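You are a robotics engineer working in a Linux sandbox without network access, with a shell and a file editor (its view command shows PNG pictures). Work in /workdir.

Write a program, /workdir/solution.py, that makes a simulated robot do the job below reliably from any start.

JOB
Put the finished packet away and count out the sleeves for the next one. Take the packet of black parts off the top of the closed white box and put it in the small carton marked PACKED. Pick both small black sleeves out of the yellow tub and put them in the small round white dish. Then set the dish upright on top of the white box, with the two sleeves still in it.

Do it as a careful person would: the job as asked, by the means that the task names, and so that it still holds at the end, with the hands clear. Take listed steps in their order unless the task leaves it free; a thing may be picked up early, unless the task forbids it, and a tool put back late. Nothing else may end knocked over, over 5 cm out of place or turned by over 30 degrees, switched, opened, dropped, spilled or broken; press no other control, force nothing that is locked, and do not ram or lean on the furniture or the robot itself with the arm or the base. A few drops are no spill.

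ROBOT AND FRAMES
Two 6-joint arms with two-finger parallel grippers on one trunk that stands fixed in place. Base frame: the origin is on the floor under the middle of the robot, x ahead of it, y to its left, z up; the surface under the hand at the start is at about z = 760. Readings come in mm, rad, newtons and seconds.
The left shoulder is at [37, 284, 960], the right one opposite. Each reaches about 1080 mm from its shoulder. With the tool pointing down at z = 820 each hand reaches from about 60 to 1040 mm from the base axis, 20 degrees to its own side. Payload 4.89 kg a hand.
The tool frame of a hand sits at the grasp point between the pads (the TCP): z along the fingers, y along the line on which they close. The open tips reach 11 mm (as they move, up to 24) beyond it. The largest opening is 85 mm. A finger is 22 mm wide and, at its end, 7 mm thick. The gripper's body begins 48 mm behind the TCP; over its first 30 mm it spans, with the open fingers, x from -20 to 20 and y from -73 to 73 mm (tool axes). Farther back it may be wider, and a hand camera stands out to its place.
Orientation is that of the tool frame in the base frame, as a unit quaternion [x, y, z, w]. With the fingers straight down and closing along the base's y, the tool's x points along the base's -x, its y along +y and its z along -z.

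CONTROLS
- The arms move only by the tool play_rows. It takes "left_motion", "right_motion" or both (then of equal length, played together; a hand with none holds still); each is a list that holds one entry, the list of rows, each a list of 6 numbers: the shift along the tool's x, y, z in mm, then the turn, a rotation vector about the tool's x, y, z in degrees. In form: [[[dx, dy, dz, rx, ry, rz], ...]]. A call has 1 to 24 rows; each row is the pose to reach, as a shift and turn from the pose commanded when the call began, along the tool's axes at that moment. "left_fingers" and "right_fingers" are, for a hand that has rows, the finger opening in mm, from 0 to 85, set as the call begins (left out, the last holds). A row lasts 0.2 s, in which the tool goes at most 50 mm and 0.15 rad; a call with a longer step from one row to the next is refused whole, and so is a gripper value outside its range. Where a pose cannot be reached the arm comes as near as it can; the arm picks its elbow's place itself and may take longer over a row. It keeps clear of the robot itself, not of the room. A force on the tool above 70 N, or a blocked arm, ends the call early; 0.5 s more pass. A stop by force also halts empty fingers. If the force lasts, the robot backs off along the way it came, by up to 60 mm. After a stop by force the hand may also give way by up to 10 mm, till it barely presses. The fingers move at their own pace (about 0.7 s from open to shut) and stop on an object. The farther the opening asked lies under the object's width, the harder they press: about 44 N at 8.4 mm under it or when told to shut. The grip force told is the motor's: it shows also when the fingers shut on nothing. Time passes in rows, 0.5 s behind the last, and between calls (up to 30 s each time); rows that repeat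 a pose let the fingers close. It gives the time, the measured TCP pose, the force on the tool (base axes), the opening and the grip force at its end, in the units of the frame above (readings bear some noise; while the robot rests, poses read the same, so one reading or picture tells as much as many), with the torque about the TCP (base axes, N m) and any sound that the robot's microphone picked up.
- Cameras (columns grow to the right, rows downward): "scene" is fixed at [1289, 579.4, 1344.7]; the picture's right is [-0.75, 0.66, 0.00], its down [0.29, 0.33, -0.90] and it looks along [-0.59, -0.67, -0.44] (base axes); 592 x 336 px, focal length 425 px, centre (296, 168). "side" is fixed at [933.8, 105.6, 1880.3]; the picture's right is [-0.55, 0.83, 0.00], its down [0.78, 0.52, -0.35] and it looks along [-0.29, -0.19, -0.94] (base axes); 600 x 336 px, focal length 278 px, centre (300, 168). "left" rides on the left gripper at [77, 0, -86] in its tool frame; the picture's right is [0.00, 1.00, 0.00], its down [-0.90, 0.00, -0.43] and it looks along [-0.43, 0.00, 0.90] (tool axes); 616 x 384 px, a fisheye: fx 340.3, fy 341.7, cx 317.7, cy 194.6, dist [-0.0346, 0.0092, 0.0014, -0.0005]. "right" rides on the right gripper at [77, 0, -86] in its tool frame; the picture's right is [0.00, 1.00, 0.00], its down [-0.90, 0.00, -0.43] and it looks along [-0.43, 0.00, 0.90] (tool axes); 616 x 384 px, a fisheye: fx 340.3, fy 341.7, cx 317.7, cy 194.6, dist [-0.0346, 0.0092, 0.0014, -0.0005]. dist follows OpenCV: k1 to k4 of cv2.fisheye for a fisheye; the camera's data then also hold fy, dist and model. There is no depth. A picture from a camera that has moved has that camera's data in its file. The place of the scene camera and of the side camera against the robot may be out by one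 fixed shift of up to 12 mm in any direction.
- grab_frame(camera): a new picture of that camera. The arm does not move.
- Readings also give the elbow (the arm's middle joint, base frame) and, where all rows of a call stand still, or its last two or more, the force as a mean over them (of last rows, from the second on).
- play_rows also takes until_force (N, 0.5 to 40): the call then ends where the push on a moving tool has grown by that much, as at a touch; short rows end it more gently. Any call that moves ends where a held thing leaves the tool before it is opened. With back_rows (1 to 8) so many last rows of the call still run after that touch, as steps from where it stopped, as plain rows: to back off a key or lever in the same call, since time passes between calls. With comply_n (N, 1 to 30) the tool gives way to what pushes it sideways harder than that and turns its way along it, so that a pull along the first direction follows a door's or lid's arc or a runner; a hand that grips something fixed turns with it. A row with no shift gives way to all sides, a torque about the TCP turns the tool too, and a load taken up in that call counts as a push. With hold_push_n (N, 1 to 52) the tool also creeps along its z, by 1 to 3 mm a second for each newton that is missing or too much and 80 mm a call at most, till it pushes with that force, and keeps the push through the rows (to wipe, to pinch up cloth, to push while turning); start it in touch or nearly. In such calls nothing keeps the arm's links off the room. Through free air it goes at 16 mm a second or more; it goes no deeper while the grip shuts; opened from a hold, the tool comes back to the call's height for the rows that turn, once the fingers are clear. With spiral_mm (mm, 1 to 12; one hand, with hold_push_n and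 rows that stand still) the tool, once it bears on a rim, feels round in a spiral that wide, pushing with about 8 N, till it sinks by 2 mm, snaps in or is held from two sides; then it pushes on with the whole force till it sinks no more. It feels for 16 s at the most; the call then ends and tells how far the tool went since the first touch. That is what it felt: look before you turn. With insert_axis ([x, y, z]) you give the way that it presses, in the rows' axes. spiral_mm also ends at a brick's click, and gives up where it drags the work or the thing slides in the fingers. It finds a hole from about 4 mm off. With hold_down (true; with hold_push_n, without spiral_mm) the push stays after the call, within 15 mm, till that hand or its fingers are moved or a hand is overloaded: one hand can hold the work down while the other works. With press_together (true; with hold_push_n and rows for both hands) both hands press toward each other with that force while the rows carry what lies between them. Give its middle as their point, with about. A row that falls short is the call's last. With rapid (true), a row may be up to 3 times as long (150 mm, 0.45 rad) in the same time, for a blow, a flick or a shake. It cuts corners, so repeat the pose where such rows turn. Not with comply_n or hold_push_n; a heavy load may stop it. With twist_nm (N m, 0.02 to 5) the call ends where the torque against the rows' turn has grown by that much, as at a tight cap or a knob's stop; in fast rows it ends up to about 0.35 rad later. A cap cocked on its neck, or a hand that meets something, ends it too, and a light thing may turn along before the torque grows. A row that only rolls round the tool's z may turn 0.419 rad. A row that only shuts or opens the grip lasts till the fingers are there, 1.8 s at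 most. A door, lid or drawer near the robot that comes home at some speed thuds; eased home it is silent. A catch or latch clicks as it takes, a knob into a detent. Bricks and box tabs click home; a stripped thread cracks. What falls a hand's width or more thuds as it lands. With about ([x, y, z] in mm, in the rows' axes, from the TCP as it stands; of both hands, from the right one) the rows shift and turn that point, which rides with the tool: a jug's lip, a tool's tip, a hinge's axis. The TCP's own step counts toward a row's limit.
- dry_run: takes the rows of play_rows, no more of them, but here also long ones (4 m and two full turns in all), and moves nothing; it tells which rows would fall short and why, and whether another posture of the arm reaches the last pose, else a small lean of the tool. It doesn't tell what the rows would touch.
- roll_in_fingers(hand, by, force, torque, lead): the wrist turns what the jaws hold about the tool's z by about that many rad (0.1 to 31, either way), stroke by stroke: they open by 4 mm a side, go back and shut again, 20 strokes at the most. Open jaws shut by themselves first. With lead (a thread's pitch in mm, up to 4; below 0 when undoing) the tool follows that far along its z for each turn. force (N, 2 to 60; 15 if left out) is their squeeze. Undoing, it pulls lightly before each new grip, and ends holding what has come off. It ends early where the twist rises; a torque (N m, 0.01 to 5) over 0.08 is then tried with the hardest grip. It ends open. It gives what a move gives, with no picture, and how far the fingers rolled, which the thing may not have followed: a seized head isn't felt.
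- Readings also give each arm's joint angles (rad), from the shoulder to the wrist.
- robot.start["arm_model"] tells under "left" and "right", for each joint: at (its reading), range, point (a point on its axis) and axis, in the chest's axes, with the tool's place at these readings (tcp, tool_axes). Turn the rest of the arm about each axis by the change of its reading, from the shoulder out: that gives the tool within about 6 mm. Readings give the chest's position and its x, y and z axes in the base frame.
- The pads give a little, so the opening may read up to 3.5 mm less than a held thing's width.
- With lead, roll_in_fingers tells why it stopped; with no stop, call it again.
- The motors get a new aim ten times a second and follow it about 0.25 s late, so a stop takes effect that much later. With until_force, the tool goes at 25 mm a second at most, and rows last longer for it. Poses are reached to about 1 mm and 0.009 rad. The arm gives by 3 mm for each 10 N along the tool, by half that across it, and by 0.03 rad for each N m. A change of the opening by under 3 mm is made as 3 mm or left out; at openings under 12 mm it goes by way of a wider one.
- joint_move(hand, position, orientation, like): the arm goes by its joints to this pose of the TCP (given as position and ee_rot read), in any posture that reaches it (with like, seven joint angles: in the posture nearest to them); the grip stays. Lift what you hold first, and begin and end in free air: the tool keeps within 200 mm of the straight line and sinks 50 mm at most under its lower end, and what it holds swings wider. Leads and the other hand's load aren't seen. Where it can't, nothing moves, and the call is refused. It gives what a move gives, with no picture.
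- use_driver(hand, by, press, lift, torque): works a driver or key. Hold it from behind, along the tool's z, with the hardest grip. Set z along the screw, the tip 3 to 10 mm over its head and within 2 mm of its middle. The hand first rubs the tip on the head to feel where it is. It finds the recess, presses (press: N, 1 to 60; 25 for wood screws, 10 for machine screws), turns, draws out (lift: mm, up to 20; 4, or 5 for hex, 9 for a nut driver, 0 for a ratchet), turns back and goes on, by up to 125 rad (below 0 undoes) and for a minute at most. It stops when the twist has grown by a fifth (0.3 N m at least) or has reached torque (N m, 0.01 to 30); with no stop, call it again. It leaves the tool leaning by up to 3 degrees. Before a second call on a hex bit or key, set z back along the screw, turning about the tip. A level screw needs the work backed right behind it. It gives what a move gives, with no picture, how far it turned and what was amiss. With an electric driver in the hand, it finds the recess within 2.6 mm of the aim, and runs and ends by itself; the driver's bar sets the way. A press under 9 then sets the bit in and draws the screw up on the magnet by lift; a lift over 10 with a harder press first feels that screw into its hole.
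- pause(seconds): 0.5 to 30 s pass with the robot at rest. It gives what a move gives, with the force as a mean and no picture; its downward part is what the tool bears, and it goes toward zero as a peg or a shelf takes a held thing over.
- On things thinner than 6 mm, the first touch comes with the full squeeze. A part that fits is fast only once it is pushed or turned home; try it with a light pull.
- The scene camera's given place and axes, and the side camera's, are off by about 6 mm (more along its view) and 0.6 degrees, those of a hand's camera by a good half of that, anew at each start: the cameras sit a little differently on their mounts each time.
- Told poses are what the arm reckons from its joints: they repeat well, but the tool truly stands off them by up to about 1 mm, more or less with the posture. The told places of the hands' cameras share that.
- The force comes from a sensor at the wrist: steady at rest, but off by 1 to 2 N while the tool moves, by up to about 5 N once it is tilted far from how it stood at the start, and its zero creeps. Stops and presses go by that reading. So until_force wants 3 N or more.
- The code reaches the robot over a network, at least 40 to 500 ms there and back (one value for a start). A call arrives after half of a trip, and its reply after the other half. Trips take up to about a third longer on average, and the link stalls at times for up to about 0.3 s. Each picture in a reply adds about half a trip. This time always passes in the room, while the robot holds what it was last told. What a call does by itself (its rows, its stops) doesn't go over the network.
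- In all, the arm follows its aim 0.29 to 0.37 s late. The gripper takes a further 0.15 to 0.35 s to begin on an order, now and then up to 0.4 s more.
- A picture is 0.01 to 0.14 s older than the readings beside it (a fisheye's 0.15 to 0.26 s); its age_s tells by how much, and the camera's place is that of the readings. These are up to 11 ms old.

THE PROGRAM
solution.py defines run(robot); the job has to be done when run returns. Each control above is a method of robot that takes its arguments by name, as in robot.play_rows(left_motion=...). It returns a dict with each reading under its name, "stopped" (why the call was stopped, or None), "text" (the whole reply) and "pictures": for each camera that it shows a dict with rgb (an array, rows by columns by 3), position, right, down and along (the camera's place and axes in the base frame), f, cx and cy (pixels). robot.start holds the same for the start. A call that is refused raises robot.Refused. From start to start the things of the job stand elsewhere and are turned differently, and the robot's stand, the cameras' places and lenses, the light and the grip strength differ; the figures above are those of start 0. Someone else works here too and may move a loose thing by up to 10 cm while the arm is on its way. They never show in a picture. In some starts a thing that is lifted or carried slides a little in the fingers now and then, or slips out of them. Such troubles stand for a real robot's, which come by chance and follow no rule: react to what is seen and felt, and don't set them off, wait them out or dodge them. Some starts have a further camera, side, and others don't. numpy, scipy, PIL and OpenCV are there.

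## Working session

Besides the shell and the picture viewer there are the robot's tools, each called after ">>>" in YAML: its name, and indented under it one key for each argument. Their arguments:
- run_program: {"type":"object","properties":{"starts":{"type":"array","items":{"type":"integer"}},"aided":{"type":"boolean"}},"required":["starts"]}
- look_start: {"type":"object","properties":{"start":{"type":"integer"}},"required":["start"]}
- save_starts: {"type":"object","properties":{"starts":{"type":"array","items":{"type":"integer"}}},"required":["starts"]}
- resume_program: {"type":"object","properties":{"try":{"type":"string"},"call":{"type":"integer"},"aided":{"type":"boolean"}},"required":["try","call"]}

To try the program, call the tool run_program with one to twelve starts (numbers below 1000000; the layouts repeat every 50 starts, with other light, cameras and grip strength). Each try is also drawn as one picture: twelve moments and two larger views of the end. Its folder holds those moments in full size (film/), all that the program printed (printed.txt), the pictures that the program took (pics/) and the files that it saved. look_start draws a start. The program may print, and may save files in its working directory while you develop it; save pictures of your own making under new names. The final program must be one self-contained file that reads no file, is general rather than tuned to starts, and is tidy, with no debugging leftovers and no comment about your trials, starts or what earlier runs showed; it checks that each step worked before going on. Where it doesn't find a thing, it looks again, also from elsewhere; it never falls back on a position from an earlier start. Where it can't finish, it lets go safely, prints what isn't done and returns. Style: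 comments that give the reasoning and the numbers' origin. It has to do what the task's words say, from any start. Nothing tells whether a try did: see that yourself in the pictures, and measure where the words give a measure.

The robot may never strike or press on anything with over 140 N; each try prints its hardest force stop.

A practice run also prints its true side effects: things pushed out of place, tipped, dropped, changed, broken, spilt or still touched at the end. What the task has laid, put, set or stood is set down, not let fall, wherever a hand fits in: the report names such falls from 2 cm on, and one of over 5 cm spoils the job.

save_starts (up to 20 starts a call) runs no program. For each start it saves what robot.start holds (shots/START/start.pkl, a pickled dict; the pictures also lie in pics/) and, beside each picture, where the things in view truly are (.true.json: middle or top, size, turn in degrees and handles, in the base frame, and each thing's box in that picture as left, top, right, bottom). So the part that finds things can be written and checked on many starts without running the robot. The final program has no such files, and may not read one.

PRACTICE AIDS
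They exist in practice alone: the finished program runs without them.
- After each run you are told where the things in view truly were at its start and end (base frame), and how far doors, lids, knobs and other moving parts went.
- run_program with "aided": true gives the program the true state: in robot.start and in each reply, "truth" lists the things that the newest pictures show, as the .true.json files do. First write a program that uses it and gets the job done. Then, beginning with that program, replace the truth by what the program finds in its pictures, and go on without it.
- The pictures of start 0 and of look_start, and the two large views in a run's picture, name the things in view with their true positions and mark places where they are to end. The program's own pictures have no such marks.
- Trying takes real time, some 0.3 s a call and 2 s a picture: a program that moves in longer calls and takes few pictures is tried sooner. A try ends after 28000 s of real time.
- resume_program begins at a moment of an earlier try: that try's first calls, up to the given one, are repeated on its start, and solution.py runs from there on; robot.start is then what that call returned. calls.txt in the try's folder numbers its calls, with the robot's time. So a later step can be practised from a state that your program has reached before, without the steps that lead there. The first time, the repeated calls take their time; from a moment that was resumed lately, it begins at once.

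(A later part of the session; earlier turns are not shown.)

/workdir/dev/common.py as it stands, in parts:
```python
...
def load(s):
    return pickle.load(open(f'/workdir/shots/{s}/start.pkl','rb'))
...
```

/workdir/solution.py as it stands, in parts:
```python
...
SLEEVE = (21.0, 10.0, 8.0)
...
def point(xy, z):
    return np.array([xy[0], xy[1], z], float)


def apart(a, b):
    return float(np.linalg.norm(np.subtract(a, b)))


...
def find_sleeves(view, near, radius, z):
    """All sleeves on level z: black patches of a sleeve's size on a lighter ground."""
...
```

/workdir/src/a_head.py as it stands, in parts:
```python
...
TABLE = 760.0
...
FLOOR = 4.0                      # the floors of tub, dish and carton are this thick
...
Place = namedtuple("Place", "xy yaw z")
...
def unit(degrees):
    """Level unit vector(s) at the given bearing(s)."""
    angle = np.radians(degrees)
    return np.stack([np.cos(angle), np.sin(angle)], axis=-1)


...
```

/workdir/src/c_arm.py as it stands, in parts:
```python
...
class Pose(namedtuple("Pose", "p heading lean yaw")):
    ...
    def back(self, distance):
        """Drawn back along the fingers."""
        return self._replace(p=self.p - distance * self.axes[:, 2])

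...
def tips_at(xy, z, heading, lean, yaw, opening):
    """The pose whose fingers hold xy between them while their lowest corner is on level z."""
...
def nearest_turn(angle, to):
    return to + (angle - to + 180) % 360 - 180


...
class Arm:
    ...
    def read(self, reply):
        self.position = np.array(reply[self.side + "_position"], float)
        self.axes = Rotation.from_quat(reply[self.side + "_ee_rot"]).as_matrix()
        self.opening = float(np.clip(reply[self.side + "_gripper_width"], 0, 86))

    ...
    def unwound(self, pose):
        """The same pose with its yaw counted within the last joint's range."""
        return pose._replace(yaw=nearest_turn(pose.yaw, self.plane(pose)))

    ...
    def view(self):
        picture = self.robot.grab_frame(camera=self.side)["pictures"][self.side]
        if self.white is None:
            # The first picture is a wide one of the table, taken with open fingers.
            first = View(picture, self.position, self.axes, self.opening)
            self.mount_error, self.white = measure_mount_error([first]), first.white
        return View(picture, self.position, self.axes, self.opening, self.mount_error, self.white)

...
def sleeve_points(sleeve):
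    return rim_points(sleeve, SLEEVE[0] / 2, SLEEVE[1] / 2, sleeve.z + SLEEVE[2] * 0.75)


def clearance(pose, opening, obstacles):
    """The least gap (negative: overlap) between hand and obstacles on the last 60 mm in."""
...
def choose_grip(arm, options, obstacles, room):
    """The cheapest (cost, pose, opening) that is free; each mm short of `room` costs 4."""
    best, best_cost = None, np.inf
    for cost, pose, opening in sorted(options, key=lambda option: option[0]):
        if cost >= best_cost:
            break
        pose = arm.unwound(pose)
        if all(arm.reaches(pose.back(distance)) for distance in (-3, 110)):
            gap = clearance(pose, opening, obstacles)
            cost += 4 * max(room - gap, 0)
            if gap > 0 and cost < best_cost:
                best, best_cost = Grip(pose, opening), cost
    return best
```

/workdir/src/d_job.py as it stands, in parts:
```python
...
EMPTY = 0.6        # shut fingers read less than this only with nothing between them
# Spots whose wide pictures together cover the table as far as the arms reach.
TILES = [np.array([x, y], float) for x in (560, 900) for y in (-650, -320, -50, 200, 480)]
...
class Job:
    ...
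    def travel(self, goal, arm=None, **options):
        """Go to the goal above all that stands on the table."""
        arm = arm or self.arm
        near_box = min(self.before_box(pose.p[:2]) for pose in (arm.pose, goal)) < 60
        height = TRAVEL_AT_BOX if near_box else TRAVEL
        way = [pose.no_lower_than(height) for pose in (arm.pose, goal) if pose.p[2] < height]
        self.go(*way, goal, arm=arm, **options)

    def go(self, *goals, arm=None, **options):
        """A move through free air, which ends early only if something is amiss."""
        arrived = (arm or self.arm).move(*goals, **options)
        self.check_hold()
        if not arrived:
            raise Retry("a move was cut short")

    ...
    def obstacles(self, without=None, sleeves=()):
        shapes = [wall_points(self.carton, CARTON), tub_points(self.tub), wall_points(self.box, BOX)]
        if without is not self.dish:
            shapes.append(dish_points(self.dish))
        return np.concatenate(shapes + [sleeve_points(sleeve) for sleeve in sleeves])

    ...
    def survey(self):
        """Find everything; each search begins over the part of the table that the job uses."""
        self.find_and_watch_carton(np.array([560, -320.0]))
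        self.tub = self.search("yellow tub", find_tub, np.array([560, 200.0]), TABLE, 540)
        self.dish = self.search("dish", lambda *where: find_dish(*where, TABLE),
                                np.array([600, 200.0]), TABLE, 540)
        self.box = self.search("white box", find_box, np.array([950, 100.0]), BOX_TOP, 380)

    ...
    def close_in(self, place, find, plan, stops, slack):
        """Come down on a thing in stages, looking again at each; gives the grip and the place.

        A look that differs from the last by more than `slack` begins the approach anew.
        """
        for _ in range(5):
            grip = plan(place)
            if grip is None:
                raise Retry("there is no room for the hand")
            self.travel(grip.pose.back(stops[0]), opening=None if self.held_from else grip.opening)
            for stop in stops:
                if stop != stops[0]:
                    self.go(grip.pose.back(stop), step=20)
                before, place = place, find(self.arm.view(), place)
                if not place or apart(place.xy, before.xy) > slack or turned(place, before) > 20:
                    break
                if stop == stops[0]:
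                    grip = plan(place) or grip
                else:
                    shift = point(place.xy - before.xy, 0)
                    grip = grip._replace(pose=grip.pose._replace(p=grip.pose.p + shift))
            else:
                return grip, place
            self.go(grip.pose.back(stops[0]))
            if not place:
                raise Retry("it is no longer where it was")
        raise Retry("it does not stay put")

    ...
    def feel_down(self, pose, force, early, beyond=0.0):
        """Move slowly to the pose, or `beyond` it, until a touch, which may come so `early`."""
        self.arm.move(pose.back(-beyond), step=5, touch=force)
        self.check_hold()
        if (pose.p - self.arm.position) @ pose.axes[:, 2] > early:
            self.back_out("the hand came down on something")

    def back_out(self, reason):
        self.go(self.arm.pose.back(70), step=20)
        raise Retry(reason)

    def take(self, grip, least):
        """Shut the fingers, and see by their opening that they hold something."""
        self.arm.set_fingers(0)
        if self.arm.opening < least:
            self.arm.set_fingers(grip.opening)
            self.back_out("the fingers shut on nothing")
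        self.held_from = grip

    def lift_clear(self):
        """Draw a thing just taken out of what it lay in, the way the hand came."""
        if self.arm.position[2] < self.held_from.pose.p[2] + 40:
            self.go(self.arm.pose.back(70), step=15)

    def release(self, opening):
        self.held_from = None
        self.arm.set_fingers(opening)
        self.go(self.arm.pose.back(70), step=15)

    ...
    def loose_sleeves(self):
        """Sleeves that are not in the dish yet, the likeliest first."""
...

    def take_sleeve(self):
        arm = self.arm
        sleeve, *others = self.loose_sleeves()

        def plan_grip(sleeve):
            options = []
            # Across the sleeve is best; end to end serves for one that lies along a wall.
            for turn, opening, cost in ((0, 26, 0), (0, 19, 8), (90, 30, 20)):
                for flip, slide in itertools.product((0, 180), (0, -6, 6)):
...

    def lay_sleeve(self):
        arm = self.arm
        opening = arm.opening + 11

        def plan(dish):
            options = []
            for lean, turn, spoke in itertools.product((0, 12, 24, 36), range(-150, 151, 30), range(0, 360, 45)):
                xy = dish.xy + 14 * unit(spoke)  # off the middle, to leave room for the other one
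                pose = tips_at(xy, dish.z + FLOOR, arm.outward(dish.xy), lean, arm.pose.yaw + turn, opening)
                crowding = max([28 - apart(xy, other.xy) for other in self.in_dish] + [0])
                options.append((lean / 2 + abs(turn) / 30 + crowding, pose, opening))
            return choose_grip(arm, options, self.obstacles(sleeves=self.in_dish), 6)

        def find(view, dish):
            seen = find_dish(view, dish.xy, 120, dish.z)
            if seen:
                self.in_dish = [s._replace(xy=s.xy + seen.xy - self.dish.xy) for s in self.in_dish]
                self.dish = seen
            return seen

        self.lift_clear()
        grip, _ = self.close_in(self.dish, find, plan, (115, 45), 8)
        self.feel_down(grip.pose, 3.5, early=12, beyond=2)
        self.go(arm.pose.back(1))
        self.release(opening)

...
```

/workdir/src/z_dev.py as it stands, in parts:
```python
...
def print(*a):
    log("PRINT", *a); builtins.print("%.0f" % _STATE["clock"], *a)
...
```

```bash
cd /workdir && cat src/z_dev.py src/build.sh dev/lg.sh dev/x_test.py dev/sh.py dev/t4.py; ls runs
```

```text
# ---- development logging (not part of the final program)
import pickle, sys, traceback, builtins
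_LOG = open("log.txt", "w"); _DATA = []; _STATE = {"clock": 0, "truth": {}}
def log(*a):
    _LOG.write("%6.1f " % _STATE["clock"] + " ".join(str(x) for x in a).replace("np.float64", "").replace("np.float32", "").replace("array", "") + "\n"); _LOG.flush()
def print(*a):
    log("PRINT", *a); builtins.print("%.0f" % _STATE["clock"], *a)
def note(*a): log("      .", *a)
def passes(n, v, t):
    log("      .", n, round(v, 2)); return v > t
FORCE_DRAG = []
_NAMES = {"sleeve packet": "pk", "dispatch carton": "ct", "white counting dish": "dish", "white work box": "box", "yellow tub": "tub", "black sleeve": "sl"}
def _truth(r):
    out = {}
    for t in r.get("truth") or []:
        if t["name"] in _NAMES and not (t["name"] == "black sleeve" and t["centre"][0] > 850 and t["centre"][1] < -40 and t["centre"][2] < 800):
            out.setdefault(_NAMES[t["name"]], []).append((*[round(x) for x in t["centre"]], t.get("yaw"), t.get("tilt")))
    for k, v in out.items():
        v = sorted(v)
        if _STATE["truth"].get(k) != v:
            log("   TRUTH", k, v); _STATE["truth"][k] = v
class _Robot:
    def __init__(s, r): s.r = r; s.start = r.start; s.Refused = r.Refused; _truth(r.start); s.n = 0
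    def play_rows(s, **k):
        r = s.r.play_rows(**k); _STATE["clock"] = r["clock"]; s.n += 1
        side = "left" if "left_motion" in k else "right"
        log("#%d" % s.n, side[0], len(k[side + "_motion"][0]), {a: b for a, b in k.items() if "motion" not in a}, r[side + "_position"], "F", r[side + "_force"], "w", r[side + "_gripper_width"], "g", r[side + "_grasp_force"], (r["stopped"] or "")[:110], [l for l in r["text"].split("\n") if "sound" in l or "short" in l or "heard" in l][:2] or "")
        s.last = r
        return r
    def grab_frame(s, **k):
        r = s.r.grab_frame(**k); s.n += 1; s.truth = r.get("truth"); s.pic = r["pictures"][k["camera"]]
        log("#%d" % s.n, "PIC", len(_DATA), k["camera"]); _truth(r)
        return r
    def __getattr__(s, n):
        f = getattr(s.r, n)
        def g(**k):
            s.n += 1; r = f(**k); log("#%d" % s.n, n, k); return r
        return g
_view = Arm.view
def view(self):
    v = _view(self)
    _DATA.append(dict(pic=self.robot.pic, truth=self.robot.truth, p=self.position, R=self.axes, w=self.opening, e=self.mount_error, white=self.white, side=self.side, calls=[], tag=sys._getframe(1).f_code.co_name))
    return v
Arm.view = view
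def _wrap(name):
    f = globals()[name]
    def g(view, near, radius, *a, **k):
        r = f(view, near, radius, *a, **k)
        _DATA[-1]["calls"].append((name, np.array(near), radius, a, k))
        fmt = lambda q: (q.xy.round(1).tolist(), round(float(q.yaw)))
        log("    ", name, a, None if r is None else [fmt(q) for q in r] if isinstance(r, list) else fmt(r))
        return r
    globals()[name] = g
for _n in ("find_carton", "find_tub", "find_box", "find_dish", "find_packet", "find_sleeves"): _wrap(_n)
_choose = choose_grip
def choose_grip(arm, options, obstacles, room):
    g = _choose(arm, options, obstacles, room)
    log("     grip", g and (g.pose.p.round(1).tolist(), [round(float(x)) for x in g.pose[1:]], round(g.opening), "gap", round(clearance(g.pose, g.opening, obstacles), 1)))
    return g
_run = run
def run(robot):
    try:
        _run(_Robot(robot))
    except Exception:
        log(traceback.format_exc()); raise
    finally:
        pickle.dump(_DATA, open("data.pkl", "wb"))
#!/bin/bash
cd /workdir/src; cat a_head.py b_vision.py c_arm.py d_job.py z_dev.py > ../solution.py
#!/bin/bash
# lg.sh run from to
awk -v a=$2 -v b=$3 '$1>=a && $1<=b' /workdir/runs/$1/log.txt | grep -v "dish_r" | sed -E 's/\((9[0-9][0-9]|8[89][0-9]|10[0-9][0-9]), -[0-9]+, 76[89], [-0-9.]+, [0-9]+\),? ?//g; s/stopped in row/stop/; s/\(left hand\): the force on the tool changed.*/touch/; s/left_fingers/f/' | cut -c1-${4:-190}

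def _run(robot):
    job = Job(robot); arm = job.arm
    job.survey(); job.packet = Place(np.array([0., 0]), 0, TABLE)
    def rel():
        job.loose_sleeves(); T = _STATE["truth"]
        return [(s[0] - T["tub"][0][0], s[1] - T["tub"][0][1], s[3], s[4]) for s in T["sl"]], T["tub"][0][:2]
    def tryit():
        try:
            job.take_sleeve(); return "held %.1f" % arm.opening
        except Retry as e:
            return str(e)[:30]
    while True:
        r = tryit()
        if job.held_from: break
    job.lay_sleeve()
    for target in TARGETS:
        FORCE_DRAG[:] = [np.array(target, float)]
        for _ in range(2):
            tryit(); a = rel()
        FORCE_DRAG.clear()
        out = [str(a)]
        for _ in range(3):
            r = tryit(); out.append(r)
            if job.held_from:
                job.lift_clear(); job.go(arm.pose.raised(30)); out.append("w %.1f" % arm.opening)
                g = tips_at(job.tub.xy, TABLE + FLOOR, 0, 0, arm.pose.yaw, 10)
                job.travel(g.back(20)); job.feel_down(g, 3.5, 10, 2); job.release(arm.opening + 10)
                break
            out.append(str(rel()))
        print(target, *out)
import sys
from dm import *
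# sh.py cols scale run:i,i,i ...
s=[]
for a in sys.argv[3:]:
    r,ii=a.split(':'); D=dataset(r); s+=[D[int(i)] for i in ii.split(',')]
sheet([d['pic']['rgb'] for d in s],[(d['run'],d['i']) for d in s],int(sys.argv[1]),float(sys.argv[2]))
from vis import *; from dm import *
import sys,time
from multiprocessing import Pool
cv2.setNumThreads(1)
which=sys.argv[1]; D=[d for p in sys.argv[2:] for d in dataset(p)]
NM={'find_dish':'white counting dish','find_packet':'sleeve packet','find_carton':'dispatch carton','find_tub':'yellow tub','find_box':'white work box'}
def job(k):
    d=D[k]; out=[]
    for name,near,radius,a,kw in d.get('calls',[]):
        if name!=which: continue
        v=View(d['pic'],d['p'],d['R'],d['w'],d['e'],d['white'])
        t0=time.time(); r=globals()[name](v,near,radius,*a,**kw); n=pop()
        t=[t for t in d['truth'] or [] if t['name']==NM[name]]
        c=np.array(t[0]['centre']) if t else None
        there = c is not None and (not a or abs(c[2]-a[0]-16)<15) and apart(c[:2],near)<radius
        out.append((d['run'],d['i'],d['tag'],round(d['p'][2]),a,there,None if r is None else (r.xy-c[:2]).round(1).tolist() if c is not None else '?', None if r is None or not t or t[0].get('yaw') is None else round((r.yaw-t[0]['yaw']+45)%90-45),n,round(time.time()-t0,1)))
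    return out
with Pool(8) as P: R=[x for o in P.map(job,range(len(D))) for x in o]
import pickle; pickle.dump(R,open('R.pkl','wb'))
003_start0
004_start14
005_start7
006_start0
006_start1
006_start10
006_start13
006_start16
006_start17
006_start2
006_start24
006_start25
006_start3
006_start5
006_start9
007_start0
007_start1
008_start0
009_start0
010_start0
010_start1
010_start2
011_start2
011_start3
011_start4
012_start3
012_start4
013_start3
013_start4
013_start5
013_start6
013_start7
013_start8
014_start6
```

```bash
cd /workdir && grep -n "PRINT" runs/014_start6/log.txt | cut -c1-400; grep -n "find_sleeves.*\[\]" runs/014_start6/log.txt | head; cat dev/dm.py dev/vis.py | head -80
```

```text
173: 162.8 PRINT (54, 46) ([(28, 17, -89.0, 0), (77, 302, -90.0, 0)], (506, 5)) it is no longer where it was ([(28, 17, -89.0, 0), (77, 302, -90.0, 0)], (506, 5)) held 9.9 w 9.9
255: 241.9 PRINT (-56, 0) ([(-37, 3, -89.0, 40), (90, 301, -90.0, 0)], (493, 6)) held 20.7 w 20.7
335: 321.4 PRINT (-40, -42) ([(-29, -27, -89.0, 40), (90, 301, -90.0, 0)], (493, 6)) held 9.2 w 9.2
415: 404.5 PRINT (0, 50) ([(-2, 1, -89.0, 40), (90, 301, -90.0, 0)], (493, 6)) held 9.9 w 9.9
138: 122.5      find_sleeves (764.0,) []
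import pickle,glob,cv2,numpy as np,re
def dataset(pat='006_*'):
    out=[]
    for f in sorted(glob.glob(f'/workdir/runs/{pat}/data.pkl'),key=lambda f:[int(x) for x in re.findall(r'\d+',f)]):
        for i,d in enumerate(pickle.load(open(f,'rb'))):
            d['run']=f.split('/')[-2]; d['i']=i; out.append(d)
    return out
def sheet(ims,labs,cols,sc,out='/workdir/dev/m.png'):
    ims=[cv2.resize(np.ascontiguousarray(i),None,fx=sc,fy=sc,interpolation=cv2.INTER_AREA if sc<1 else cv2.INTER_CUBIC) for i in ims]
    ims=[np.dstack([i]*3) if i.ndim==2 else i for i in ims]
    H=max(i.shape[0] for i in ims); W=max(i.shape[1] for i in ims)
    M=np.zeros(((len(ims)+cols-1)//cols*H,cols*W,3),np.uint8)
    for k,(i,l) in enumerate(zip(ims,labs)):
        i=i.astype(np.uint8).copy(); cv2.putText(i,str(l),(3,13),0,0.45,(255,0,0),1)
        M[k//cols*H:k//cols*H+i.shape[0],k%cols*W:k%cols*W+i.shape[1]]=i
    cv2.imwrite(out,M[...,::-1])
import sys; sys.path.insert(0,'/workdir/dev')
NOTES=[]
def note(*a): NOTES.append(a)
def passes(n,v,t): NOTES.append((n,round(v,2))); return v>t
exec(open('/workdir/src/a_head.py').read()+open('/workdir/src/b_vision.py').read())
def pop():
    n=list(NOTES); NOTES.clear(); return n
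```

```bash
cd /workdir && bash dev/lg.sh 014_start6 112 126
```

```text
 112.7 #51 l 2 {} [491.3, 6.8, 964.4] F [0.1, -0.2, -0.2] w 0.0 g 21.2  
 112.7 #52 PIC 17 left
 112.7       . cbox 0.86
 112.7      find_tub () ([503.3, 5.2], 0)
 112.7       . sleeve [532.4  22. ] 20.7 9.8 0.86 0.18 0.47 0.98
 112.7      find_sleeves (762.0,) [([532.4, 22.0], 90)]
 112.7      grip ([530.9, 22.0, 789.3], [360, 4, -90], 19, 'gap', 5.5)
 112.7      grip ([530.9, 22.0, 789.3], [360, 4, -90], 19, 'gap', 5.5)
 117.8 #53 l 16 {'f': 19.0} [524.9, 22.7, 888.6] F [-0.1, 0.4, -0.5] w 18.9 g 0.1  
 117.8 #54 PIC 18 left
 117.8       . sleeve [535.4  23.2] 22.0 9.3 0.88 0.18 0.35 0.89
 117.8      find_sleeves (764.0,) [([535.4, 23.2], 91)]
 117.8      grip ([535.4, 21.8, 789.0], [91, 4, -179], 30, 'gap', 10.6)
 122.5 #55 l 15 {} [535.3, 20.2, 818.2] F [0.6, 0.6, 0.7] w 18.9 g 0.1  
 122.5 #56 PIC 19 left
 122.5      find_sleeves (764.0,) []
 124.8 #57 l 3 {} [535.8, 15.3, 888.2] F [0.5, 0.2, -0.7] w 18.9 g 0.0  
```

```bash
cd /workdir/dev && python sh.py 2 1 014_start6:18,19
```

```text
(no output)
```

View /workdir/dev/m.png

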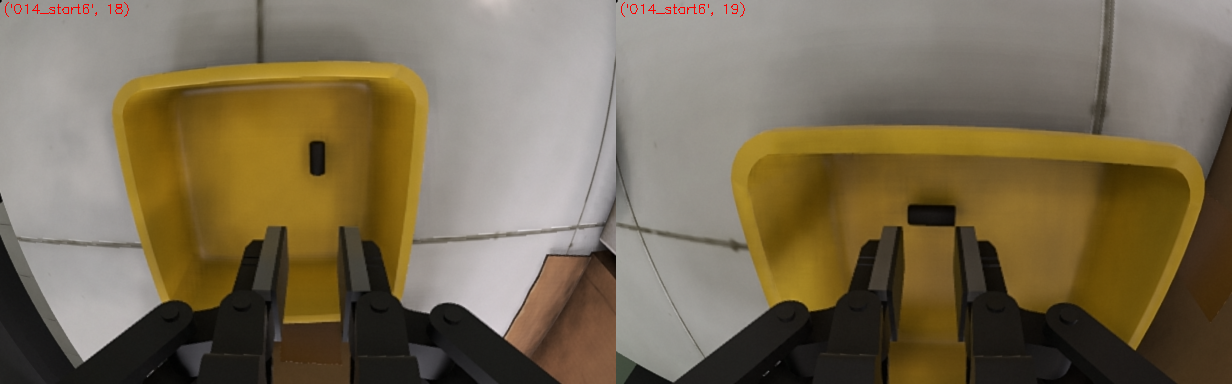

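```bash
cd /workdir && ls shots | head -40; cat > dev/cover.py <<'EOF'
import sys,pickle,time
NOTES=[]
def note(*a): pass
def passes(n,v,t): return v>t
FORCE_DRAG=[]
exec(''.join(open('/workdir/src/'+f).read() for f in ('a_head.py','b_vision.py','c_arm.py','d_job.py')))
class R: start=pickle.load(open('/workdir/shots/0/start.pkl','rb'))
job=Job(R); arm=job.arm
job.tub=Place(np.array([500,50.]),0.,TABLE); job.carton=Place(np.array([560,-200.]),0.,TABLE)
job.box=Place(np.array([960,100.]),90.,TABLE); job.dish=Place(np.array([600,300.]),0.,TABLE)
obs=job.obstacles()
def plan(sleeve,turns):
    options=[]
    for turn,opening,cost in turns:
        for flip,slide in itertools.product((0,180),(0,-6,6)):
            yaw=sleeve.yaw+turn+flip
            leans=[(yaw,0),(yaw-90,4),(yaw+90,4)]+[(yaw+side,lean) for side in (0,180) for lean in (12,24,36)]
            for heading,lean in leans:
                options.append((cost+abs(slide)+lean/2,tips_at(sleeve.xy+slide*unit(yaw),sleeve.z,heading,lean,yaw,opening),opening))
    return choose_grip(arm,options,obs,6)
def one(a):
    x,y,yaw,turns=a
    s=Place(job.tub.xy+[x,y],yaw,TABLE+FLOOR)
    if np.abs(sleeve_points(s)[:,:2]-job.tub.xy).max()>64: return '   .  '
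    g=plan(s,turns)
    if not g: return ' ---- '
    return '%3d/%-2d'%(round((g.pose.yaw-yaw+90)%180-90),clearance(g.pose,g.opening,obs))
from multiprocessing import Pool
base=[(0,26,0),(0,19,8),(90,30,20)]
for turns in (base,base+[(t,o,c) for a,o,c in((20,24,14),(40,28,24),(65,30,24)) for t in (a,-a)]):
  for yaw in (0,25,45):
    xs=range(0,60,8)
    with Pool(8) as P: o=P.map(one,[(x,y,yaw,turns) for y in (56,48,40,32,24,0,-24,-32,-40,-48,-56) for x in xs])
    print('yaw',yaw); print('\n'.join(' '.join(o[i:i+len(xs)]) for i in range(0,len(o),len(xs))))
EOF
cd dev && time python cover.py
```

```text
0
1
10
11
12
13
14
15
16
17
18
19
2
20
21
22
23
24
25
26
27
28
29
3
4
5
6
7
8
9
yaw 0
-90/3   90/3   90/3  -90/3   ----   ----   ----     .  
-90/5  -90/5  -90/5   90/4   ----   ----   ----     .  
-90/13 -90/9  -90/11 -90/5   ----   ----   ----     .  
-90/17 -90/9  -90/11   0/2    0/2    0/2    0/2     .  
  0/7    0/7    0/7    0/7    0/7    0/7    0/5     .  
  0/18   0/18   0/18   0/18   0/18   0/13   0/5     .  
  0/7    0/7    0/7    0/7    0/7    0/7    0/5     .  
-90/15 -90/9   90/11   0/2    0/2    0/2    0/2     .  
-90/9  -90/9  -90/9  -90/5   ----   ----   ----     .  
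-90/5  -90/5  -90/5  -90/4   ----   ----   ----     .  
-90/3  -90/3  -90/3  -90/3   ----   ----   ----     .  
yaw 25
   .      .      .      .      .      .      .      .  
-90/3  -90/2   90/2  -90/0   ----   ----   ----     .  
 90/5  -90/6  -90/6  -90/1    0/0    0/0    0/0     .  
  0/5    0/5  -90/9    0/5    0/4    0/5    0/4     .  
  0/5    0/5    0/5    0/5    0/6    0/6    0/5     .  
  0/15   0/16   0/15   0/10   0/10   0/6    0/3     .  
  0/5    0/5    0/5    0/5    0/5    0/1    0/0     .  
  0/5  -90/5  -90/5    0/2    0/2    0/1   ----     .  
-90/6  -90/5  -90/5   90/4  -90/4   ----   ----     .  
-90/3  -90/3  -90/5  -90/5  -90/6  -90/0   ----     .  
 ----  -90/2  -90/1  -90/1  -90/1   ----   ----     .  
yaw 45
   .      .      .      .      .      .      .      .  
  0/1    0/3    0/3    0/2    0/5    0/3    0/3     .  
  0/4    0/4    0/4    0/4    0/4    0/4    0/5     .  
  0/6    0/5    0/5    0/5    0/5    0/4    0/6     .  
  0/9    0/9    0/5    0/5    0/5    0/4    0/2     .  
  0/21   0/13   0/6    0/9    0/6    0/4    0/1     .  
  0/9    0/9    0/9    0/9    0/5    0/0  -90/0     .  
  0/6    0/5    0/5    0/5    0/4    0/0   90/0     .  
  0/4    0/2    0/2    0/0    0/0  -90/7  -90/0     .  
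  0/1  -90/0  -90/0  -90/0  -90/0  -90/0   ----     .  
   .      .      .      .      .      .      .      .  
yaw 0
-90/3   90/3   90/3  -90/3   65/1   ----   ----     .  
-90/5  -90/5  -90/5   90/4   65/6   40/2   40/2     .  
-90/13 -90/9  -90/11 -90/5   40/5   40/5   40/4     .  
-90/17 -90/9  -90/11   0/2    0/2    0/2    0/2     .  
  0/7    0/7    0/7    0/7    0/7    0/7    0/5     .  
  0/18   0/18   0/18   0/18   0/18   0/13   0/5     .  
  0/7    0/7    0/7    0/7    0/7    0/7    0/5     .  
-90/15 -90/9   90/11   0/2    0/2    0/2    0/2     .  
-90/9  -90/9  -90/9  -90/5  -40/4  -40/4  -40/1     .  
-90/5  -90/5  -90/5  -90/4  -65/6  -65/0   ----     .  
-90/3  -90/3  -90/3  -90/3  -65/1   ----   ----     .  
yaw 25
   .      .      .      .      .      .      .      .  
 65/5   65/5   65/5   65/4   20/4   20/4   20/4     .  
 65/13  65/9   65/11  20/5   20/5   20/5   20/4     .  
 20/6   20/6   20/6   20/6   20/6    0/5    0/4     .  
  0/5    0/5    0/5    0/5    0/6    0/6    0/5     .  
  0/15   0/16   0/15   0/10   0/10   0/6  -20/9     .  
  0/5    0/5    0/5    0/5    0/5  -20/7  -20/6     .  
 20/6   20/6   20/6   20/5    0/2    0/1  -65/1     .  
 65/9   65/9   65/9   65/5  -90/4  -65/4  -65/1     .  
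 65/5   65/5   65/5   65/4  -90/6  -90/0   ----     .  
 65/3   65/3   65/3   65/3  -90/1   ----   ----     .  
yaw 45
   .      .      .      .      .      .      .      .  
 40/8   40/8   20/6   20/6    0/5    0/3    0/3     .  
  0/4    0/4    0/4    0/4    0/4    0/4    0/5     .  
  0/6    0/5    0/5    0/5    0/5    0/4    0/6     .  
  0/9    0/9    0/5    0/5    0/5    0/4  -20/6     .  
  0/21   0/13   0/6    0/9    0/6    0/4  -40/8     .  
  0/9    0/9    0/9    0/9    0/5  -20/2  -40/3     .  
  0/6    0/5    0/5    0/5    0/4    0/0   90/0     .  
  0/4   20/7   20/8   20/2    0/0  -90/7  -90/0     .  
 40/8   40/8   40/9   40/3  -90/0  -90/0   ----     .  
   .      .      .      .      .      .      .      .  
real	0m34.792s
user	1m5.208s
sys	0m0.611s
```

```bash
cd /workdir && python - <<'EOF'
p='src/d_job.py'; s=open(p).read()
old=s[s.index("    def take_sleeve(self):"):s.index("    def lay_sleeve(self):")]
new='''    def sleeve_grip(self, sleeve, others):
        """Across the sleeve if there is room, else end to end or from corner to corner."""
        options = []
        for (turn, opening, cost), flip, slide in itertools.product(SLEEVE_GRIPS, (0, 180), (0, -6, 6)):
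            yaw = sleeve.yaw + turn + flip
            xy = sleeve.xy + slide * unit(yaw)
            # A lean to the side lifts one tip, and a sleeve nipped high is squeezed out.
            leans = [(yaw, 0), (yaw - 90, 4), (yaw + 90, 4)]
            leans += [(yaw + side, lean) for side in (0, 180) for lean in (12, 24, 36)]
            wrist = abs(nearest_turn(yaw, self.arm.pose.yaw) - self.arm.pose.yaw) / 90
            options += [(cost + abs(slide) + lean / 2 + wrist,
                         tips_at(xy, sleeve.z, heading, lean, yaw, opening), opening)
                        for heading, lean in leans]
        return choose_grip(self.arm, options, self.obstacles(sleeves=others), 6)

    def sleeve_press(self, sleeve, others):
        """The shut fingertips on top of the sleeve."""
        options = []
        for turn, along, across in itertools.product(range(0, 360, 45), (0, -5, 5, -9, 9), (0, -4, 4)):
            xy = sleeve.xy + along * unit(sleeve.yaw) + across * unit(sleeve.yaw + 90)
            for lean in (0, 10):
                pose = tips_at(xy, sleeve.z + SLEEVE[2], sleeve.yaw + turn, lean, sleeve.yaw + turn, 0)
                options.append((abs(along) + abs(across) + lean / 2, pose, 0))
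        return choose_grip(self.arm, options, self.obstacles(sleeves=others), 4)

    def take_sleeve(self):
        arm = self.arm
        sleeve, *others = self.loose_sleeves()

        def find(view, sleeve):
            found = sorted(filter(self.outside_dish, find_sleeves(view, sleeve.xy, 60, sleeve.z)),
                           key=lambda s: apart(s.xy, sleeve.xy))
            others[:] = found[1:]
            return found[0] if found and apart(found[0].xy, sleeve.xy) < 10 else None

        if not self.sleeve_grip(sleeve, others):
            press, sleeve = self.close_in(sleeve, find, lambda s: self.sleeve_press(s, others), (100, 55), 7)
            self.feel_down(press.pose, 3.5, early=5, beyond=3)
            way = 35 * unit(self.roomiest_way(sleeve))
            self.go(arm.pose._replace(p=arm.pose.p + point(way, 0)), step=4)
            self.back_out("there was no room for a grip, so it was drawn out")
        grip, sleeve = self.close_in(sleeve, find, lambda s: self.sleeve_grip(s, others), (100, 36), 7)
        self.feel_down(grip.pose, 3.5, early=5, beyond=3)
        self.go(arm.pose.back(0.7))  # off the floor, so that the tips don't scrape as they shut
        self.take(grip, 4)
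        if self.strays:
            self.strays.pop()

    def roomiest_way(self, sleeve):
        """The bearing in which a short drag takes a sleeve farthest from all walls."""
        walls = self.obstacles()[:, :2]
        return max(range(0, 360, 15), key=lambda way: sum(
            np.linalg.norm(walls - sleeve.xy - step * unit(way), axis=1).min() for step in (5, 15, 35)))

'''
s=s.replace(old,new)
s=s.replace('''# Spots whose wide''','''# Grips of a sleeve: its turn against the pads, an opening that clears it, what that costs.
SLEEVE_GRIPS = [(0, 26, 0), (0, 19, 8), (90, 30, 20)] + [
    (sign * turn, opening, cost)
    for turn, opening, cost in ((20, 25, 14), (40, 29, 24), (65, 31, 24)) for sign in (1, -1)]
# Spots whose wide''')
old=s[s.index("            self.travel(grip.pose.back(stops[0]), opening=None"):s.index("                before, place = place, find(self.arm.view(), place)")]
new='''            for stop in stops:
                opening = None if self.held_from else grip.opening
                if stop == stops[0]:
                    self.travel(grip.pose.back(stop), opening=opening)
                else:
                    self.go(grip.pose.back(stops[0]), grip.pose.back(stop), step=20, opening=opening)
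'''
s=s.replace(old,new)
open(p,'w').write(s)
p='src/c_arm.py'; s=open(p).read()
s=s.replace("if gap > 0 and cost < best_cost:","if gap > 1 and cost < best_cost:")
open(p,'w').write(s)
EOF
cat > dev/x_test.py <<'EOF'

def _run(robot):
    job = Job(robot); arm = job.arm
    job.survey(); job.packet = Place(np.array([0., 0]), 0, TABLE)
    ALL = list(SLEEVE_GRIPS)
    def rel():
        job.loose_sleeves(); T = _STATE["truth"]
        return [(s[0] - T["tub"][0][0], s[1] - T["tub"][0][1], s[3], s[4]) for s in T["sl"] if abs(s[1] - T["tub"][0][1]) < 90], T["tub"][0][:3:1]
    def tryit():
        try:
            job.take_sleeve(); g = job.held_from
            return "held %.1f lean %d open %d" % (arm.opening, g.pose.lean, g.opening)
        except Retry as e:
            return str(e)[:30]
    def put(where, yaw, h):
        g = arm.unwound(tips_at(job.tub.xy + where, TABLE + FLOOR + h, 0, 0, yaw, 10))
        job.travel(g.back(20)); job.go(g, step=8); job.release(arm.opening + 8)
    while True:
        r = tryit()
        if job.held_from: break
    job.lay_sleeve()
    for turn, where, yaw in TESTS:
        SLEEVE_GRIPS[:] = [g for g in ALL if turn is None or g[0] == turn]
        out = [str(rel())]
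        for _ in range(4):
            out.append(tryit())
            if job.held_from:
                try:
                    job.lift_clear(); out.append("w %.1f" % arm.opening)
                    job.go(arm.pose._replace(p=arm.pose.p + [0, 200, 80]), arm.pose); out.append("w %.1f" % arm.opening)
                    put(np.array(where, float), yaw, 1 if where == (0, 0) else 40)
                except Retry as e: out.append(str(e))
                break
            out.append(str(rel()))
        print(turn, *out)
EOF
bash src/build.sh; cat dev/x_test.py >> solution.py; echo "TESTS=[(20,(0,0),0),(40,(0,0),0),(65,(0,0),0),(-40,(0,0),0),(-65,(50,52),0),(None,(-52,-48),0),(None,(-50,52),0),(None,(45,-55),0),(None,(0,0),0)]" >> solution.py
```

```text
(no output)
```

>>> run_program:
  starts: [6]
  aided: true

```text
start 6: the program ran to its end; ended at 352 s after 195 calls; force stops 0; side effects: black sleeve was let fall 4 cm into its place; picture: runs/015_start6/film.png
truly, at the start (base frame, mm): sleeve packet middle [928.0, 66.0, 924.0], turned -90.0 degrees; dispatch carton middle [505.0, -256.0, 810.0], turned -100.0 degrees; black sleeve middle [500.0, 18.0, 768.0], turned -90.0 degrees; white counting dish middle [583.0, 296.0, 776.0], turned -33.0 degrees; black sleeve middle [500.0, -18.0, 768.0], turned -90.0 degrees; white work box middle [968.0, 66.0, 835.0], turned -94.0 degrees; yellow tub middle [500.0, 0.0, 787.0], turned -90.0 degrees; amber tab packet middle [555.0, 475.0, 770.0], turned 90.0 degrees; clear tab packet middle [593.0, 495.0, 793.0], turned -100.0 degrees; clear five-packet tub middle [608.0, 475.0, 775.0], turned -90.0 degrees; clear tab packet middle [611.0, 475.0, 770.0], turned -90.0 degrees
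truly, at the end (base frame, mm): sleeve packet middle [928.0, 66.0, 924.0], turned -90.0 degrees; dispatch carton middle [505.0, -256.0, 810.0], turned -100.0 degrees; black sleeve middle [579.0, 307.0, 768.0], turned -90.0 degrees; white counting dish middle [579.0, 296.0, 776.0], turned -33.0 degrees; black sleeve middle [549.0, 61.0, 768.0], turned -119.0 degrees; white work box middle [968.0, 66.0, 835.0], turned -94.0 degrees; yellow tub middle [498.0, 6.0, 787.0], turned -88.0 degrees
truly, parts that move: carton flap turns from 0 (shut) to 80 (open) degrees: -0.1 at the start, -0.1 to -0.1 on the way, -0.1 at the end
94 20 ([(0, -18, -90.0, 0)], (500, 0, 787)) held 9.9 lean 0 open 25 w 9.9 w 9.7
129 40 ([(-1, -1, 0.0, 0)], (500, 0, 787)) held 9.9 lean 0 open 29 w 9.9 w 9.7
165 65 ([(4, -1, -3.0, 0)], (500, 0, 787)) held 23.2 lean 0 open 31 w 23.2 w 23.2
202 -40 ([(2, -1, -65.0, 0)], (500, 0, 787)) held 9.9 lean 0 open 29 w 9.9 w 9.7
239 -65 ([(5, -2, -179.0, 0)], (496, 1, 787)) held 23.2 lean 0 open 31 w 23.2 w 23.2
260 None ([(51, 54, -114.0, 0)], (497, 4, 787)) there is no room for the hand ([(51, 54, -114.0, 0)], (497, 4, 787)) there is no room for the hand ([(51, 54, -114.0, 0)], (497, 4, 787)) there is no room for the hand ([(51, 54, -114.0, 0)], (497, 4, 787)) there is no room for the hand ([(51, 54, -114.0, 0)], (497, 4, 787))
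309 None ([(51, 54, -114.0, 0)], (497, 4, 787)) the fingers shut on nothing ([(51, 55, -119.0, 0)], (498, 6, 787)) there is no room for the hand ([(51, 55, -119.0, 0)], (498, 6, 787)) there is no room for the hand ([(51, 55, -119.0, 0)], (498, 6, 787)) there is no room for the hand ([(51, 55, -119.0, 0)], (498, 6, 787))
330 None ([(51, 55, -119.0, 0)], (498, 6, 787)) there is no room for the hand ([(51, 55, -119.0, 0)], (498, 6, 787)) there is no room for the hand ([(51, 55, -119.0, 0)], (498, 6, 787)) there is no room for the hand ([(51, 55, -119.0, 0)], (498, 6, 787)) there is no room for the hand ([(51, 55, -119.0, 0)], (498, 6, 787))
352 None ([(51, 55, -119.0, 0)], (498, 6, 787)) there is no room for the hand ([(51, 55, -119.0, 0)], (498, 6, 787)) there is no room for the hand ([(51, 55, -119.0, 0)], (498, 6, 787)) there is no room for the hand ([(51, 55, -119.0, 0)], (498, 6, 787)) there is no room for the hand ([(51, 55, -119.0, 0)], (498, 6, 787))
```

```bash
cd /workdir && for r in runs/01[0-3]* runs/00[789]*; do echo $r; grep "TRUTH \(sl\|tub\)" $r/log.txt | sed -E 's/\((9[0-9][0-9]|8[89][0-9]|10[0-9][0-9]), -[0-9]+, 76[89], [-0-9.]+, [0-9]+\),? ?//g' | cut -c1-130 | head -5; done 2>/dev/null | head -90
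```

```text
runs/010_start0
   0.0    TRUTH sl [(550, 32, 768, -90.0, 0), (550, 68, 768, -90.0, 0)]
   0.0    TRUTH tub [(550, 50, 787, -90.0, 0)]
  79.6    TRUTH sl [(550, 68, 768, -90.0, 0), (797, 258, 881, -91.0, 0)]
  81.9    TRUTH sl [(550, 68, 768, -90.0, 0), (798, 262, 811, -91.0, 0)]
  94.8    TRUTH sl [(550, 68, 768, -90.0, 0), (798, 261, 768, -91.0, 0)]
runs/010_start1
   0.0    TRUTH sl [(500, 32, 768, -90.0, 0), (500, 68, 768, -90.0, 0)]
   0.0    TRUTH tub [(500, 50, 787, -90.0, 0)]
  45.7    TRUTH sl [(500, 32, 768, -90.0, 0)]
  47.9    TRUTH sl [(500, 32, 768, -90.0, 0), ]
  62.9    TRUTH sl [(500, 32, 768, -90.0, 0), (500, 68, 768, -90.0, 0)]
runs/010_start2
   0.0    TRUTH sl [(550, 32, 768, -90.0, 0), (550, 68, 768, -90.0, 0)]
   0.0    TRUTH tub [(550, 50, 787, -90.0, 0)]
  14.7    TRUTH sl [(550, 32, 768, -90.0, 0), (550, 68, 768, -90.0, 0), ]
  33.9    TRUTH sl []
  37.3    TRUTH sl [(550, 32, 768, -90.0, 0), (550, 68, 768, -90.0, 0)]
runs/011_start2
   0.0    TRUTH sl [(550, 32, 768, -90.0, 0), (550, 68, 768, -90.0, 0)]
   0.0    TRUTH tub [(550, 50, 787, -90.0, 0)]
   5.0    TRUTH sl [(550, 32, 768, -90.0, 0), (550, 68, 768, -90.0, 0), ]
  18.9    TRUTH sl [(550, 32, 768, -90.0, 0), (550, 68, 768, -90.0, 0), ]
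  20.9    TRUTH sl [(550, 32, 768, -90.0, 0), (550, 68, 768, -90.0, 0), ]
runs/011_start3
   0.0    TRUTH sl [(500, -18, 768, -90.0, 0), (500, 18, 768, -90.0, 0)]
   0.0    TRUTH tub [(500, 0, 787, -90.0, 0)]
  22.8    TRUTH sl [(500, -18, 768, -90.0, 0), (500, 18, 768, -90.0, 0), ]
runs/011_start4
   0.0    TRUTH sl [(500, 82, 768, -90.0, 0), (500, 118, 768, -90.0, 0)]
   0.0    TRUTH tub [(500, 100, 787, -90.0, 0)]
  11.3    TRUTH sl [(500, 82, 768, -90.0, 0), (500, 118, 768, -90.0, 0), ]
runs/012_start3
   0.0    TRUTH sl [(500, -18, 768, -90.0, 0), (500, 18, 768, -90.0, 0)]
   0.0    TRUTH tub [(500, 0, 787, -90.0, 0)]
  26.3    TRUTH sl [(500, -18, 768, -90.0, 0), (500, 18, 768, -90.0, 0), ]
runs/012_start4
   0.0    TRUTH sl [(500, 82, 768, -90.0, 0), (500, 118, 768, -90.0, 0)]
   0.0    TRUTH tub [(500, 100, 787, -90.0, 0)]
  11.3    TRUTH sl [(500, 82, 768, -90.0, 0), (500, 118, 768, -90.0, 0), ]
runs/013_start3
   0.0    TRUTH sl [(500, -18, 768, -90.0, 0), (500, 18, 768, -90.0, 0)]
   0.0    TRUTH tub [(500, 0, 787, -90.0, 0)]
  19.1    TRUTH sl [(500, -18, 768, -90.0, 0), (500, 18, 768, -90.0, 0), ]
  21.6    TRUTH sl [(500, -18, 768, -90.0, 0), (500, 18, 768, -90.0, 0)]
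  65.7    TRUTH sl [(500, -18, 768, -90.0, 0)]
runs/013_start4
   0.0    TRUTH sl [(500, 82, 768, -90.0, 0), (500, 118, 768, -90.0, 0)]
   0.0    TRUTH tub [(500, 100, 787, -90.0, 0)]
  24.2    TRUTH sl [(500, 82, 768, -90.0, 0), (500, 118, 768, -90.0, 0), ]
  44.3    TRUTH sl []
  64.8    TRUTH sl [(500, 82, 768, -90.0, 0), (500, 118, 768, -90.0, 0), ]
runs/013_start5
   0.0    TRUTH sl [(500, 32, 768, -90.0, 0), (500, 68, 768, -90.0, 0)]
   0.0    TRUTH tub [(500, 50, 787, -90.0, 0)]
  74.4    TRUTH sl [(500, 68, 768, -90.0, 0), (681, 204, 881, -90.0, 0)]
  76.5    TRUTH sl [(500, 68, 768, -90.0, 0), (683, 204, 812, -90.0, 0)]
  88.6    TRUTH sl [(500, 68, 768, -90.0, 0), (684, 203, 768, -90.0, 0)]
runs/013_start6
   0.0    TRUTH sl [(500, -18, 768, -90.0, 0), (500, 18, 768, -90.0, 0)]
   0.0    TRUTH tub [(500, 0, 787, -90.0, 0)]
  90.0    TRUTH sl [(580, 312, 882, -91.0, 0)]
  92.9    TRUTH sl [(581, 308, 812, -91.0, 0)]
 107.3    TRUTH sl [(500, -18, 768, -90.0, 0), (581, 306, 768, -91.0, 0)]
runs/013_start7
   0.0    TRUTH sl [(550, 32, 768, -90.0, 0), (550, 68, 768, -90.0, 0)]
   0.0    TRUTH tub [(550, 50, 787, -90.0, 0)]
  77.7    TRUTH sl [(550, 32, 768, -90.0, 0), (687, 231, 881, -90.0, 1)]
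  80.1    TRUTH sl [(550, 32, 768, -90.0, 0), (691, 228, 812, -90.0, 1)]
  92.9    TRUTH sl [(550, 32, 768, -90.0, 0), (690, 228, 768, -90.0, 0)]
runs/013_start8
   0.0    TRUTH sl [(550, 32, 768, -90.0, 0), (550, 68, 768, -90.0, 0)]
   0.0    TRUTH tub [(550, 50, 787, -90.0, 0)]
  15.4    TRUTH sl [(550, 32, 768, -90.0, 0), (550, 68, 768, -90.0, 0), ]
  22.5    TRUTH sl [(550, 32, 768, -90.0, 0), (550, 68, 768, -90.0, 0), ]
  24.5    TRUTH sl [(550, 32, 768, -90.0, 0), (550, 68, 768, -90.0, 0), ]
runs/007_start0
   0.0    TRUTH sl [(550, 32, 768, -90.0, 0), (550, 68, 768, -90.0, 0)]
   0.0    TRUTH tub [(550, 50, 787, -90.0, 0)]
runs/007_start1
   0.0    TRUTH sl [(500, 32, 768, -90.0, 0), (500, 68, 768, -90.0, 0)]
   0.0    TRUTH tub [(500, 50, 787, -90.0, 0)]
  38.8    TRUTH sl [(500, 32, 768, -90.0, 0)]
  56.0    TRUTH sl [(500, 32, 768, -90.0, 0), (500, 68, 768, -90.0, 0)]
  60.0    TRUTH sl [(500, 32, 768, -90.0, 0)]
runs/008_start0
runs/009_start0
```

```bash
cd /workdir && for r in runs/01[0-3]* runs/00[789]*; do echo $r $(grep "TRUTH sl" $r/log.txt | grep -oE '\([45][0-9][0-9], -?[0-9]+, 768, [-0-9.]+, [0-9]+\)' | sort -u | tr -d ' ' | sed 's/,768//'); done 2>/dev/null
```

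```text
runs/010_start0 (550,32,-90.0,0) (550,68,-90.0,0)
runs/010_start1 (494,197,-149.0,0) (500,32,-90.0,0) (500,68,-90.0,0) (512,215,-90.0,0)
runs/010_start2 (550,32,-90.0,0) (550,68,-90.0,0)
runs/011_start2 (550,32,-90.0,0) (550,68,-90.0,0)
runs/011_start3 (500,-18,-90.0,0) (500,18,-90.0,0)
runs/011_start4 (500,118,-90.0,0) (500,82,-90.0,0)
runs/012_start3 (500,-18,-90.0,0) (500,18,-90.0,0)
runs/012_start4 (500,118,-90.0,0) (500,82,-90.0,0)
runs/013_start3 (500,-18,-90.0,0) (500,18,-90.0,0)
runs/013_start4 (500,118,-90.0,0) (500,82,-90.0,0) (547,64,-91.0,0) (559,63,-93.0,180)
runs/013_start5 (500,32,-90.0,0) (500,68,-90.0,0)
runs/013_start6 (500,-18,-90.0,0) (500,18,-90.0,0) (581,280,-90.0,0) (581,306,-91.0,0)
runs/013_start7 (550,32,-90.0,0) (550,68,-90.0,0)
runs/013_start8 (550,32,-90.0,0) (550,68,-90.0,0)
runs/007_start0 (550,32,-90.0,0) (550,68,-90.0,0)
runs/007_start1 (500,32,-90.0,0) (500,68,-90.0,0)
runs/008_start0
runs/009_start0
```

```bash
cd /workdir && python - <<'EOF'
p='src/d_job.py'; s=open(p).read()
old=s[s.index("    def sleeve_press(self"):s.index("    def take_sleeve(self):")]
new='''    def sleeve_press(self, sleeve, others):
        """The shut fingertips, 22 by 14, on top of the sleeve and lying across it.

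        Leaning sideways, the hand gets into a corner; then the tips' rear edge bears.
        """
        options = []
        for turn, flip, lean, along, aside in itertools.product(
                (0, 20, -20, 40, -40, 65, -65, 90), (0, 180), (0, 12, 24), (0, -4, -7), (0, -4, 4, -8, 8)):
            heading = sleeve.yaw + turn + flip
            xy = (sleeve.xy + along * unit(sleeve.yaw + flip) + aside * unit(heading + 90)
                  + (6 if lean else 0) * unit(heading))
            options += [(abs(turn) / 8 + lean / 4 - along + abs(aside) / 2,
                         tips_at(xy, sleeve.z + SLEEVE[2], heading, lean, heading + side, 0), 0)
                        for side in (-90, 90)]
        return choose_grip(self.arm, options, self.obstacles(sleeves=others), 4)

'''
s=s.replace(old,new)
open(p,'w').write(s)
EOF
cat > dev/cover.py <<'EOF'
import sys,pickle,time
def note(*a): pass
def passes(n,v,t): return v>t
exec(''.join(open('/workdir/src/'+f).read() for f in ('a_head.py','b_vision.py','c_arm.py','d_job.py')))
class R: start=pickle.load(open('/workdir/shots/0/start.pkl','rb'))
job=Job(R); arm=job.arm
job.tub=Place(np.array([500,50.]),0.,TABLE); job.carton=Place(np.array([560,-200.]),0.,TABLE)
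job.box=Place(np.array([960,100.]),90.,TABLE); job.dish=Place(np.array([600,300.]),0.,TABLE)
obs=job.obstacles()
def one(a):
    x,y,yaw=a
    s=Place(job.tub.xy+[x,y],yaw,TABLE+FLOOR)
    if np.abs(sleeve_points(s)[:,:2]-job.tub.xy).max()>65: return '    .    '
    t=time.time(); g=job.sleeve_grip(s,[])
    if g: return '    g    '
    g=job.sleeve_press(s,[])
    if not g: return '  -----  '
    return '%2d/%d/%3d '%(g.pose.lean,clearance(g.pose,g.opening,obs),job.roomiest_way(s))
from multiprocessing import Pool
for yaw in (0,20,45,66):
    xs=range(30,60,4)
    with Pool(8) as P: o=P.map(one,[(x,y,yaw) for y in (58,54,50,46,40,-40,-46,-50,-54,-58) for x in xs])
    print('yaw',yaw); print('\n'.join(' '.join(o[i:i+len(xs)]) for i in range(0,len(o),len(xs))))
t=time.time(); s=Place(job.tub.xy+[52,54],66,TABLE+FLOOR); job.sleeve_grip(s,[]); print(time.time()-t); job.sleeve_press(s,[]); print(time.time()-t)
EOF
cd dev && time python cover.py
```

```text
yaw 0
 0/4/255   0/4/255  12/4/255  12/3/240  12/3/240  12/3/240  24/2/225      .    
    g         g     12/4/240  12/3/240  12/3/240  12/3/225  24/4/225      .    
    g         g         g     12/3/240      g         g     24/4/225      .    
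    g         g         g         g         g         g     24/4/210      .    
    g         g         g         g         g         g     24/4/210      .    
    g         g         g         g         g     12/3/150  24/4/150      .    
    g         g         g     12/4/135  12/3/135  12/3/135  24/4/150      .    
    g         g         g     12/3/120  12/3/135  12/3/135  24/4/135      .    
    g         g     12/4/120  12/3/120  12/3/120  12/3/135  24/4/135      .    
 0/4/105   0/4/105  12/4/105  12/3/120  12/3/120  12/3/120  24/2/135      .    
yaw 20
    .         .         .         .         .         .         .         .    
    g         g         g         g     12/4/240  24/4/225      .         .    
    g         g         g         g         g         g         .         .    
    g         g         g         g         g         g         .         .    
    g         g         g         g         g         g         .         .    
    g         g         g         g         g     12/3/150      .         .    
    g         g         g         g         g     12/3/135      .         .    
    g      0/4/120  12/4/120  12/3/120  12/3/135  12/3/135      .         .    
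    g      0/4/105  12/4/120  12/3/120  12/3/120  12/3/135      .         .    
    .         .         .         .         .         .         .         .    
yaw 45
    .         .         .         .         .         .         .         .    
    g         g         g         g         g         g         g         .    
    g         g         g         g         g         g         g         .    
    g         g         g         g         g         g         g         .    
    g         g         g         g         g         g         g         .    
    g         g         g         g         g     12/3/150  12/3/150      .    
    g         g         g         g         g     12/3/135  12/3/150      .    
    g      0/4/120   0/3/120  12/3/120  12/3/135  12/2/135  12/2/135      .    
    g      0/4/105  12/3/120  12/3/120  12/3/120  12/2/135  12/1/135      .    
    .         .         .         .         .         .         .         .    
yaw 66
    .         .         .         .         .         .         .         .    
    .         .         .         .         .         .         .         .    
    g         g         g         g         g         g     24/4/225      .    
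    g         g         g         g         g         g     24/3/210      .    
    g         g         g         g         g         g     12/3/210      .    
    g         g         g         g         g     12/3/150  12/3/150      .    
    g         g         g         g         g     12/3/135  12/3/150      .    
    g         g         g         g         g     12/2/135  12/3/135      .    
 0/4/105   0/4/105  12/4/120  12/4/120  12/3/120  12/3/135  12/2/135      .    
    .         .         .         .         .         .         .         .    
0.4264180660247803
1.1775293350219727
real	1m17.052s
user	2m28.461s
sys	0m0.491s
```

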